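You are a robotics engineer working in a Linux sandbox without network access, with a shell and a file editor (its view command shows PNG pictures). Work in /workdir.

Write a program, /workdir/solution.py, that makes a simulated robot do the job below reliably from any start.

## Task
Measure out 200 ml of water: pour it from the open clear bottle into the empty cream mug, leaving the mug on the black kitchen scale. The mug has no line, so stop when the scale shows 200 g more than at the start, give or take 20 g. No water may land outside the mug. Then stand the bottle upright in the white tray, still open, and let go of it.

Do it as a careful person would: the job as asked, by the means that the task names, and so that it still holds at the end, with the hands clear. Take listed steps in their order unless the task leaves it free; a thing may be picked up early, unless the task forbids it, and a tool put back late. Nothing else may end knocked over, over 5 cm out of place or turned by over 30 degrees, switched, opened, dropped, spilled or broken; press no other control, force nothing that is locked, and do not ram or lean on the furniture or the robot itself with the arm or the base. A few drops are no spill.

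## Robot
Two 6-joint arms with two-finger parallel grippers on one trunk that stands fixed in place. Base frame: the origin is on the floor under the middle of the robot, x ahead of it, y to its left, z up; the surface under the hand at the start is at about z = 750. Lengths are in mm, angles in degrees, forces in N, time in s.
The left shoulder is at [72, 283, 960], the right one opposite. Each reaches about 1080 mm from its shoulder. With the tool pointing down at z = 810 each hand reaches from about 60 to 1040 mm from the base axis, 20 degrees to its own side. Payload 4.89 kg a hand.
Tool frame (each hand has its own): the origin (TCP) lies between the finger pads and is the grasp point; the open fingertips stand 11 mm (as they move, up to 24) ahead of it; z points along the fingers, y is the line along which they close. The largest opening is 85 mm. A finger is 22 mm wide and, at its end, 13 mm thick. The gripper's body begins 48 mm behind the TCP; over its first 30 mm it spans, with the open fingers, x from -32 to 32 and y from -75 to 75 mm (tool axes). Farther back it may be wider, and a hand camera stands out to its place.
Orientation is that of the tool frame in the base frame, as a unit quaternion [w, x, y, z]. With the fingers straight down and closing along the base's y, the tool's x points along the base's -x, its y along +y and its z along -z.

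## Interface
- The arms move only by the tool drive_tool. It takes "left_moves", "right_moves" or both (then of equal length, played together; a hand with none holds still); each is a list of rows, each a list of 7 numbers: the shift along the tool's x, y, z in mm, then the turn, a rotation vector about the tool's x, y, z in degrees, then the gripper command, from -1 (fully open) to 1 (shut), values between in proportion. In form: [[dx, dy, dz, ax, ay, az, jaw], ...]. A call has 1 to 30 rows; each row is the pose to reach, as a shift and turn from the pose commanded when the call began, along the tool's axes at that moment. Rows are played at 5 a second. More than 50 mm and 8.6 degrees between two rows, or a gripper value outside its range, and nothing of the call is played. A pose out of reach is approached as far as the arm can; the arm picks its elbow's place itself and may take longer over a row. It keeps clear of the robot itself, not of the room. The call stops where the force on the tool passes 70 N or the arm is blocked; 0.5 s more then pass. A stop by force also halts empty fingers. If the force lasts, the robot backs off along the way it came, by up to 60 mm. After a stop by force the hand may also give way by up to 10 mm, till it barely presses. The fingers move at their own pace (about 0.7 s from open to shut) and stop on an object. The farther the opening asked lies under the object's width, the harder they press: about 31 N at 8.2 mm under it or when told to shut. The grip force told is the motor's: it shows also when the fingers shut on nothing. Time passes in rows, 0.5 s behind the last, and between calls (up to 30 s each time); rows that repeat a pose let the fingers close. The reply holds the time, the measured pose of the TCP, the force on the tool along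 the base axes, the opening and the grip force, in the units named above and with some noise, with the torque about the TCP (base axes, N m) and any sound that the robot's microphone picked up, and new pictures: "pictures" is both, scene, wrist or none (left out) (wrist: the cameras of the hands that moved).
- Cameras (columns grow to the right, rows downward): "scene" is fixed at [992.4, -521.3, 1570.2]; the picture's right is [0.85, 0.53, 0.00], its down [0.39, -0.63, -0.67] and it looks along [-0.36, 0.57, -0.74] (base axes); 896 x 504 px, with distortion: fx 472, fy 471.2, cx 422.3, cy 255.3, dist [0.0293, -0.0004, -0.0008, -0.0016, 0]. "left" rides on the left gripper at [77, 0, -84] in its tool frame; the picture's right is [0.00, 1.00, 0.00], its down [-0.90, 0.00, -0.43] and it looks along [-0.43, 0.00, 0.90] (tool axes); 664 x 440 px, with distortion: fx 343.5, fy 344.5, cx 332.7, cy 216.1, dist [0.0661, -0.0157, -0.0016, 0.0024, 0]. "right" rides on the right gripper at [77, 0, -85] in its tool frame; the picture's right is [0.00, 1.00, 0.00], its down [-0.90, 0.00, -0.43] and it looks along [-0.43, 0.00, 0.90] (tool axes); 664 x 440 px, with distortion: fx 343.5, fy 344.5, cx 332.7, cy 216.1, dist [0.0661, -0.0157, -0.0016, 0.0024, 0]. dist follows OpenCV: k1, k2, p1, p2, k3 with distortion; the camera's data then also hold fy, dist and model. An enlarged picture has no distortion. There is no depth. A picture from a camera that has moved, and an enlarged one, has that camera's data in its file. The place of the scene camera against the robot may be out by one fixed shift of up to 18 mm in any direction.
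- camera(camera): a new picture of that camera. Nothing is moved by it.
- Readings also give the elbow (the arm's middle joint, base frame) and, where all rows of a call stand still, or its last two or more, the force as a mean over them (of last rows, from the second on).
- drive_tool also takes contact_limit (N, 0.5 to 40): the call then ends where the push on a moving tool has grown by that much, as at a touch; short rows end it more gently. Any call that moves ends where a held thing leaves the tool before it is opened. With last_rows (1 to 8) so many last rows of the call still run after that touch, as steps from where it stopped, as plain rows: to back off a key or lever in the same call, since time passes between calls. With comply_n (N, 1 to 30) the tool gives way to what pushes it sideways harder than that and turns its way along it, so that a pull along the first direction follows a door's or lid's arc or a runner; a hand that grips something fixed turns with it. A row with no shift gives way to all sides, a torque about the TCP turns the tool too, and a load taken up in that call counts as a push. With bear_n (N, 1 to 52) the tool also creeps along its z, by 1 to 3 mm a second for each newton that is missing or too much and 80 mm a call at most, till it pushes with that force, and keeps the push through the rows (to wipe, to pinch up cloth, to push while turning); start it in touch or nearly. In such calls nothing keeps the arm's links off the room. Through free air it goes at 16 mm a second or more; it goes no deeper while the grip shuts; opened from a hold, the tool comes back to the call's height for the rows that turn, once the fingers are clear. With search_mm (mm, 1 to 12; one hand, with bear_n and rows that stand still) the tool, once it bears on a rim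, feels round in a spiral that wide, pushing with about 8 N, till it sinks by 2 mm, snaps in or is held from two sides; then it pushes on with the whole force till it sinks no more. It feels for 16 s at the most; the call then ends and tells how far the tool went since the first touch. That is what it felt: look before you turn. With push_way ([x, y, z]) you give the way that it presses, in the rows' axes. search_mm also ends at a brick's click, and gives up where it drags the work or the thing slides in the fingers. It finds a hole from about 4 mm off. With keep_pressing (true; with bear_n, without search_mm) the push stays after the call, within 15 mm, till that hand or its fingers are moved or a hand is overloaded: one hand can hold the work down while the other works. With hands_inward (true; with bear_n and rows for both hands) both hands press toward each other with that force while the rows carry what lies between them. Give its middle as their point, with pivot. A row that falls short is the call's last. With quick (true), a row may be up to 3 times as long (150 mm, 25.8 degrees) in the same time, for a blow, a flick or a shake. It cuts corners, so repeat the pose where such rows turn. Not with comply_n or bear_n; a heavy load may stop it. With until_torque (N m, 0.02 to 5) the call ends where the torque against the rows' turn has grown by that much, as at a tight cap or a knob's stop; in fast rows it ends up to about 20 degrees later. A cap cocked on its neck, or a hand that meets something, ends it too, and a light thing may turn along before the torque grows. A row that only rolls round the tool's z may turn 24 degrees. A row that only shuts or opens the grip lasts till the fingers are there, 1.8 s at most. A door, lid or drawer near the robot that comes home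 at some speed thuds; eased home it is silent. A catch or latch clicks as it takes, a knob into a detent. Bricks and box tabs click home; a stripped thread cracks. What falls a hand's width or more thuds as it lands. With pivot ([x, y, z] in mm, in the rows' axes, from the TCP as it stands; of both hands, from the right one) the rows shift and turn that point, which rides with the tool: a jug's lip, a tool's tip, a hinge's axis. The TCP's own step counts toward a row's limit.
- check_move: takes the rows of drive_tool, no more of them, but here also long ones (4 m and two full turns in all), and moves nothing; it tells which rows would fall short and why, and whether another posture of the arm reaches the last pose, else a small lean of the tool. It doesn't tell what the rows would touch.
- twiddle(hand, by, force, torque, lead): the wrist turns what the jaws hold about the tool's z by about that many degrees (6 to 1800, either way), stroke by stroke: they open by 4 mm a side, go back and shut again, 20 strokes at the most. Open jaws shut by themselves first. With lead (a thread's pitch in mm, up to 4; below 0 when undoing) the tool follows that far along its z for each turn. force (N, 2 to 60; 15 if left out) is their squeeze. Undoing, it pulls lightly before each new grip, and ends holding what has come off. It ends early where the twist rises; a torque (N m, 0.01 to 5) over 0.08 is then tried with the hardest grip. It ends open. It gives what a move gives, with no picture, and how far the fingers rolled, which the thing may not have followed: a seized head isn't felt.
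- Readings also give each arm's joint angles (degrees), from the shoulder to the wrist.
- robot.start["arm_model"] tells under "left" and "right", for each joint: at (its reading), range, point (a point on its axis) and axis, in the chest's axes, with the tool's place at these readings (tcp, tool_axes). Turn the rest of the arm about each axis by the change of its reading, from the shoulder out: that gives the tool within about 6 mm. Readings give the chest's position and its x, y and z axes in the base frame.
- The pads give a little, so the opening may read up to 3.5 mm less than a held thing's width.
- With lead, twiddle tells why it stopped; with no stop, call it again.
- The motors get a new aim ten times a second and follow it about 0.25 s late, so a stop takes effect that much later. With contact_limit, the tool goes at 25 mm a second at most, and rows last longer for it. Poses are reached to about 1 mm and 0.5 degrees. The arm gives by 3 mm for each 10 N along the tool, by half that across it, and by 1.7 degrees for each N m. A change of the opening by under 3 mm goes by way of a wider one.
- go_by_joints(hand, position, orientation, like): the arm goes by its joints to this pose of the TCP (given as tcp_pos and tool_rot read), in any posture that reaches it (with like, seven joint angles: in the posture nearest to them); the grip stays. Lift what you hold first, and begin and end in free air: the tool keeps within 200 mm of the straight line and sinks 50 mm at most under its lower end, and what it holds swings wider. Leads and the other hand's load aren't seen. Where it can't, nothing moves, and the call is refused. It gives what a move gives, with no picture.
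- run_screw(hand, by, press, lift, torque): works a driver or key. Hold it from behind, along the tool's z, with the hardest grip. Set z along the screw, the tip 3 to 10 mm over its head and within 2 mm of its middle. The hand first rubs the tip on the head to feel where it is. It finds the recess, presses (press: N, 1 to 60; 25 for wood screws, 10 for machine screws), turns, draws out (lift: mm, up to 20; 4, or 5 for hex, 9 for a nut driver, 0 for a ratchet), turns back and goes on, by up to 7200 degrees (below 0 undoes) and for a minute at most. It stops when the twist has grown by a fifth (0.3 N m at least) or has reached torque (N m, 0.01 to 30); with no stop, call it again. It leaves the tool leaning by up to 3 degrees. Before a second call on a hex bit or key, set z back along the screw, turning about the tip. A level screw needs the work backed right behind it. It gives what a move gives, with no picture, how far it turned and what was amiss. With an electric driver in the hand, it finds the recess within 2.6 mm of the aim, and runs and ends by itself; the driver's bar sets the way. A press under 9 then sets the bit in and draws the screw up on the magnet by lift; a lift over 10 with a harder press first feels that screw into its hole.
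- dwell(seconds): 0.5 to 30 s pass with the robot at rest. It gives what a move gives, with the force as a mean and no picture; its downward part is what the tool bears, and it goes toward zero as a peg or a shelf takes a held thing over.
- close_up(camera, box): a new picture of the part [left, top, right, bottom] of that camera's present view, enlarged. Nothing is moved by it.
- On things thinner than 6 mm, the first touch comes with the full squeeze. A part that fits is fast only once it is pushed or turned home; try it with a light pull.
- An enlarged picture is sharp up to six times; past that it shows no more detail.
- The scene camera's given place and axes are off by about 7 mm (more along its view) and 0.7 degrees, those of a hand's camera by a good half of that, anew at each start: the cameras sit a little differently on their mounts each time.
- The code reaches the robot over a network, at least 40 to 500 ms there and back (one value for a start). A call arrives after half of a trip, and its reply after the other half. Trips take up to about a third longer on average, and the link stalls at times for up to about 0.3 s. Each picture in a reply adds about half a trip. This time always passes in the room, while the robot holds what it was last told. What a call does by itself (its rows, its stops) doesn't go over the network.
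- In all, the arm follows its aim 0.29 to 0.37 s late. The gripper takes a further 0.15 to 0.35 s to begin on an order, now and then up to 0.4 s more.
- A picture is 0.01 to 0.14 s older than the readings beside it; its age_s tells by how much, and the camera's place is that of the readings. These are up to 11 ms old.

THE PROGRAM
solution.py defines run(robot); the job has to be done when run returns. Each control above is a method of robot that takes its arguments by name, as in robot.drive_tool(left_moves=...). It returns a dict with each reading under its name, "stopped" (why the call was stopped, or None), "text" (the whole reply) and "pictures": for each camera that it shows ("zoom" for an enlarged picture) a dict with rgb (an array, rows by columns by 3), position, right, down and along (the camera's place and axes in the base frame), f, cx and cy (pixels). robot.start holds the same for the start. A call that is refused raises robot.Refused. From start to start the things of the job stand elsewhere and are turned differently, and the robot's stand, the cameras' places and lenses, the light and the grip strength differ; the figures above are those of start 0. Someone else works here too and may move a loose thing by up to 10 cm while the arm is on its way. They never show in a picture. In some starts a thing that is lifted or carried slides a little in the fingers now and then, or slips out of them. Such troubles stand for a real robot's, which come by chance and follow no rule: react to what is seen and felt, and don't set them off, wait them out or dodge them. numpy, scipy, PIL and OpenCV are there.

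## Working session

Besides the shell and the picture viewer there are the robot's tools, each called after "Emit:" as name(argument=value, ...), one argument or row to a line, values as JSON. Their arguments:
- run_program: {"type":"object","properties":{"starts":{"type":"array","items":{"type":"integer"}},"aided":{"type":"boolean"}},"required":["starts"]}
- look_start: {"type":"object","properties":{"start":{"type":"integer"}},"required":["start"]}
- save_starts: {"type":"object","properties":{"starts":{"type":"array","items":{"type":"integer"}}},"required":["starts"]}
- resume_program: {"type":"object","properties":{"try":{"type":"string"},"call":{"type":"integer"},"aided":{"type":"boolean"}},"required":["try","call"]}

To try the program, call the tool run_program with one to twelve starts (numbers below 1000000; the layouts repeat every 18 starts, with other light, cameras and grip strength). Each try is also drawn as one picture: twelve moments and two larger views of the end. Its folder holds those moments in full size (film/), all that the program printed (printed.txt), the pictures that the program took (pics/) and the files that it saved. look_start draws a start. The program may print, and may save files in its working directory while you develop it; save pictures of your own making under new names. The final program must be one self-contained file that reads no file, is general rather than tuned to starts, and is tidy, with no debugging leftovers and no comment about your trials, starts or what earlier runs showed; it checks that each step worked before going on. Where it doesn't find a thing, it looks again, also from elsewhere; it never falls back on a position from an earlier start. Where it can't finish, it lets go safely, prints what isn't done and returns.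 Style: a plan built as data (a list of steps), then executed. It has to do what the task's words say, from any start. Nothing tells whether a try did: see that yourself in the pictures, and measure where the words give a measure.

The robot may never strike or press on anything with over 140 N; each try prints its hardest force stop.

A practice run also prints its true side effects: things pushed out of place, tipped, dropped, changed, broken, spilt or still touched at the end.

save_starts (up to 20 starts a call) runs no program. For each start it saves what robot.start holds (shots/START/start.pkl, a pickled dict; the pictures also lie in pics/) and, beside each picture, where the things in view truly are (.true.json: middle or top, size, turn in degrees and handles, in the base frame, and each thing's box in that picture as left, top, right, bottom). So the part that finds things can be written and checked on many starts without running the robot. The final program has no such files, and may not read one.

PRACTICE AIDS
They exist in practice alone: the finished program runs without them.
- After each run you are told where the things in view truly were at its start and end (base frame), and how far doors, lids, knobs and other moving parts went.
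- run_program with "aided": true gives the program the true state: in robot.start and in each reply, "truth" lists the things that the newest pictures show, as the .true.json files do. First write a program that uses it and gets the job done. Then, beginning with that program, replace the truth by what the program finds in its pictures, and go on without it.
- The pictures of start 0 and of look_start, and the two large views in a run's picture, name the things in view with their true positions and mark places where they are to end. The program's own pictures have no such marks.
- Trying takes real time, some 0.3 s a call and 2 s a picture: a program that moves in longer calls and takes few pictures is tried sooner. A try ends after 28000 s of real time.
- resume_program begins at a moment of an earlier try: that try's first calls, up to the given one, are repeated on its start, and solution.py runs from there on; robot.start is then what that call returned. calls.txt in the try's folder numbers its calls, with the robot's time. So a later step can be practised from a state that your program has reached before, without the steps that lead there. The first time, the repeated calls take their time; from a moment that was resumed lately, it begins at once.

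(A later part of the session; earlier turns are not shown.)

View /workdir/dev/end020.png

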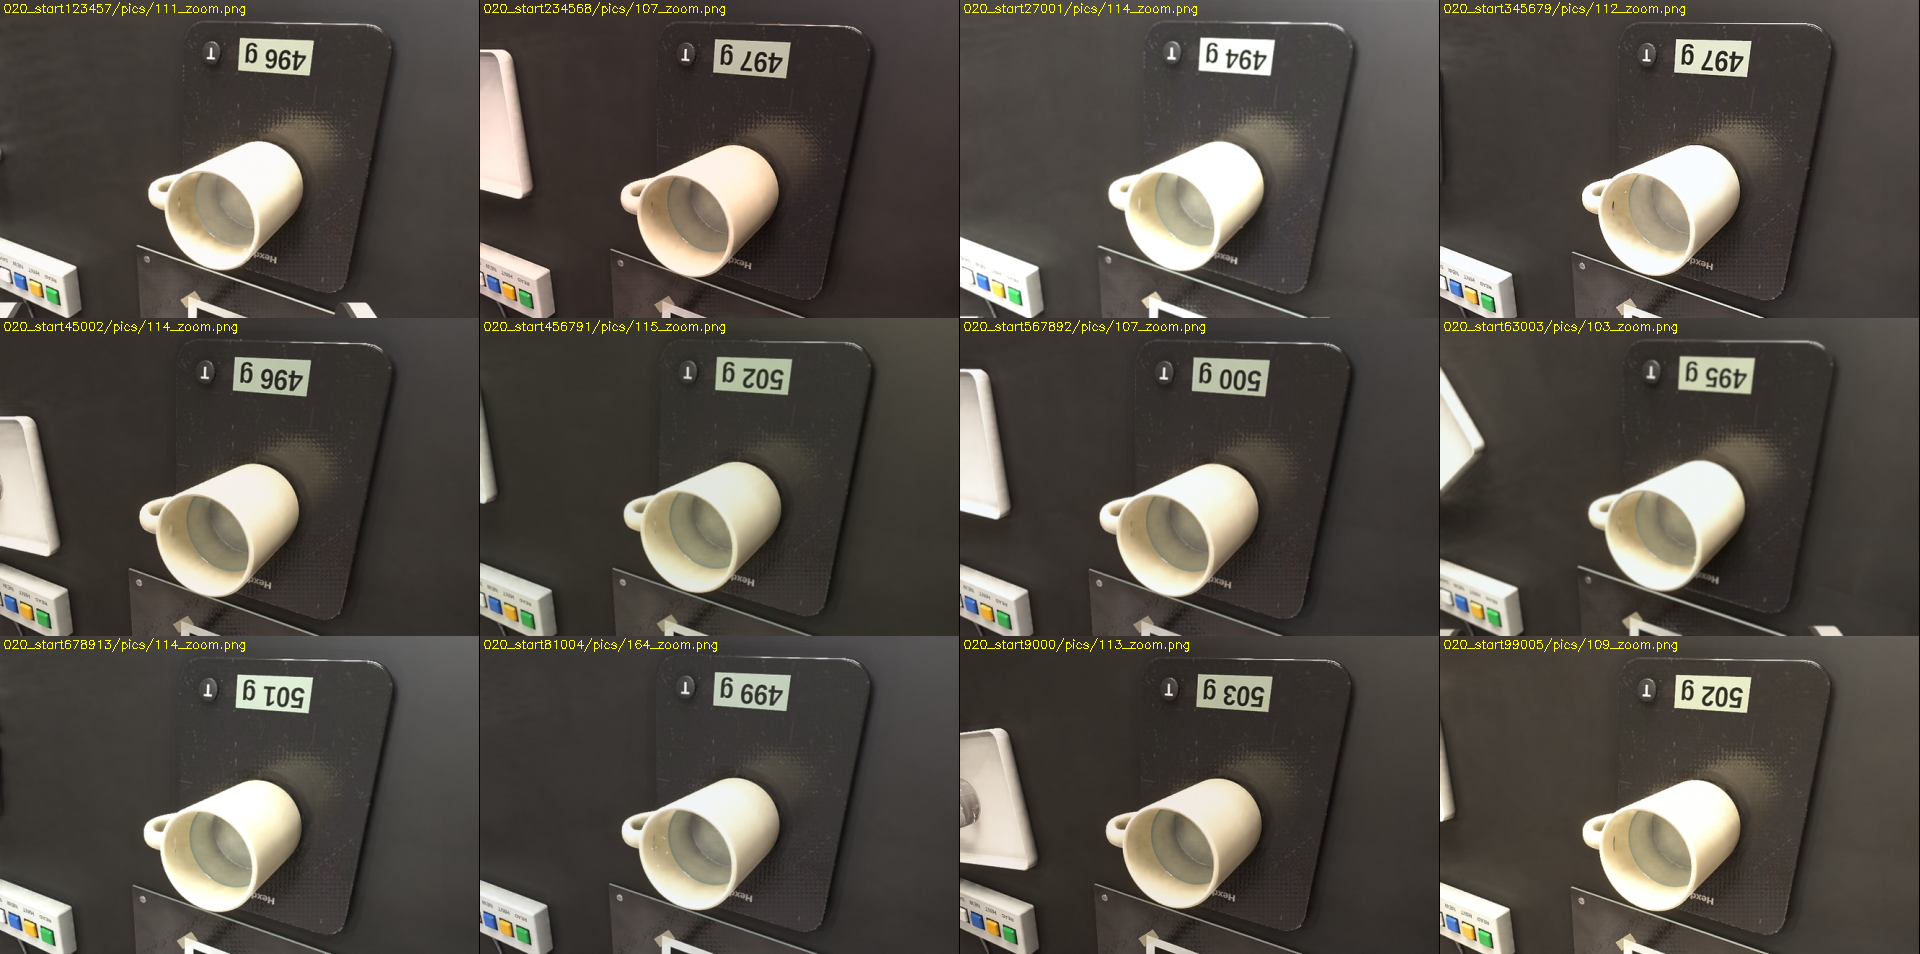

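View /workdir/dev/p518.png

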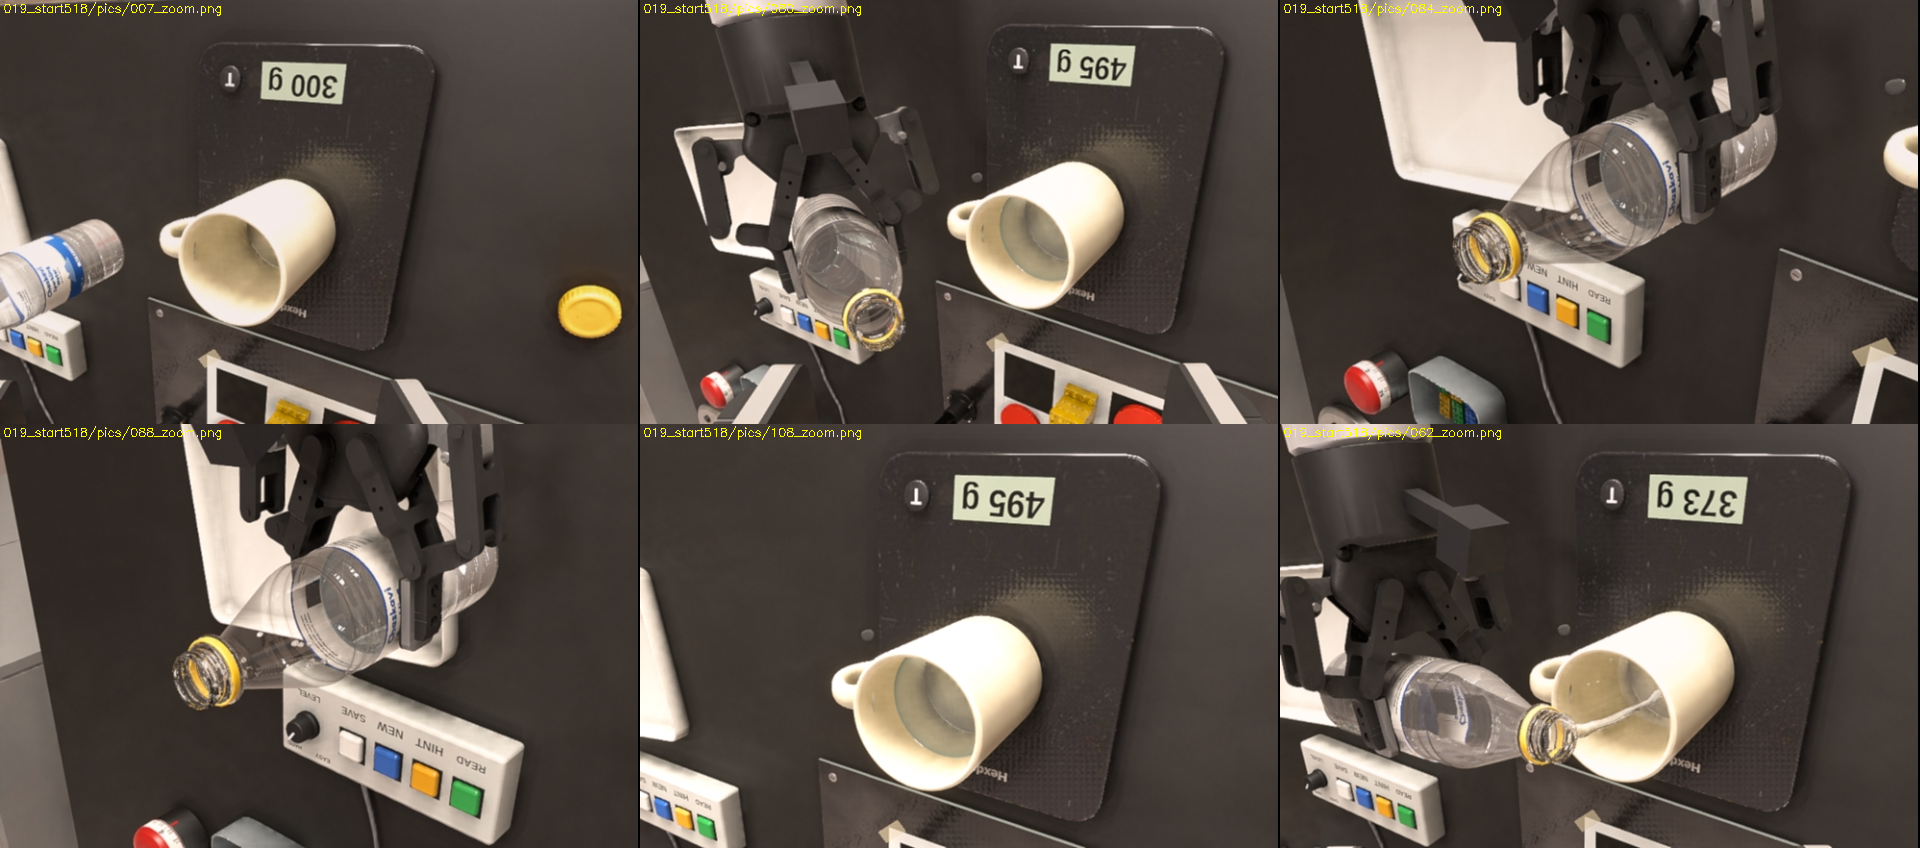

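View /workdir/dev/tray020.png

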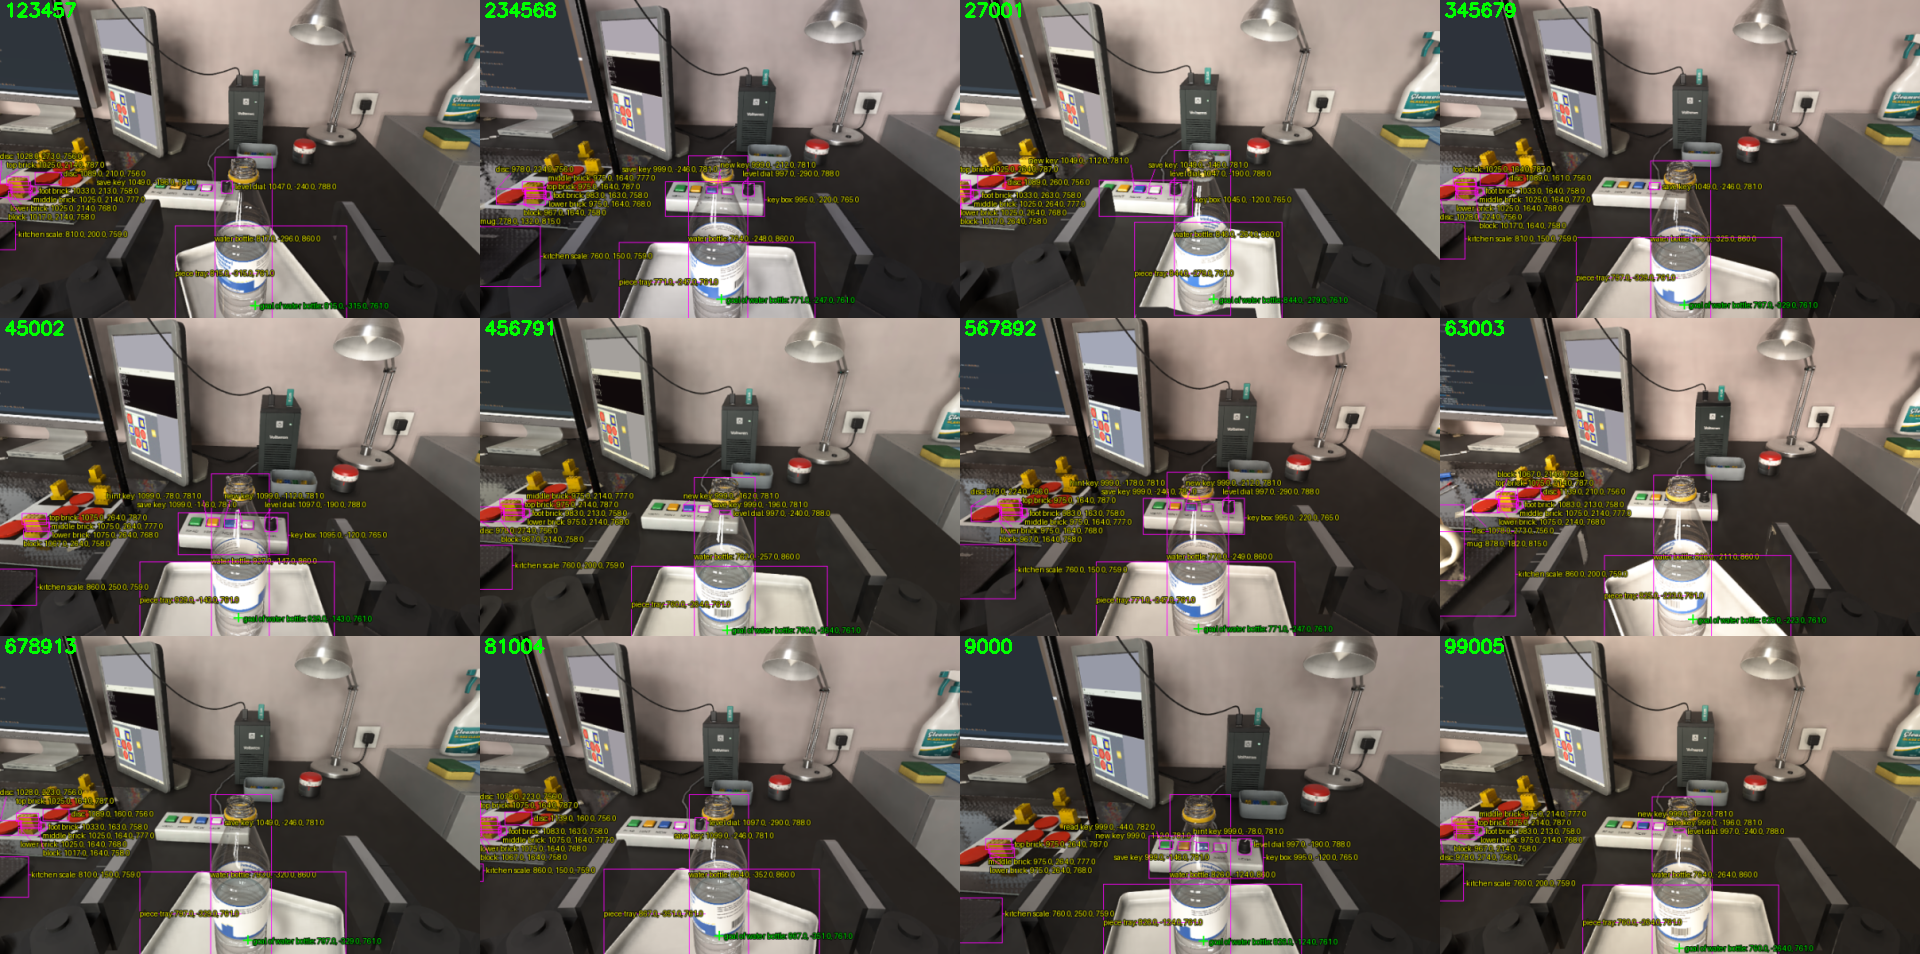

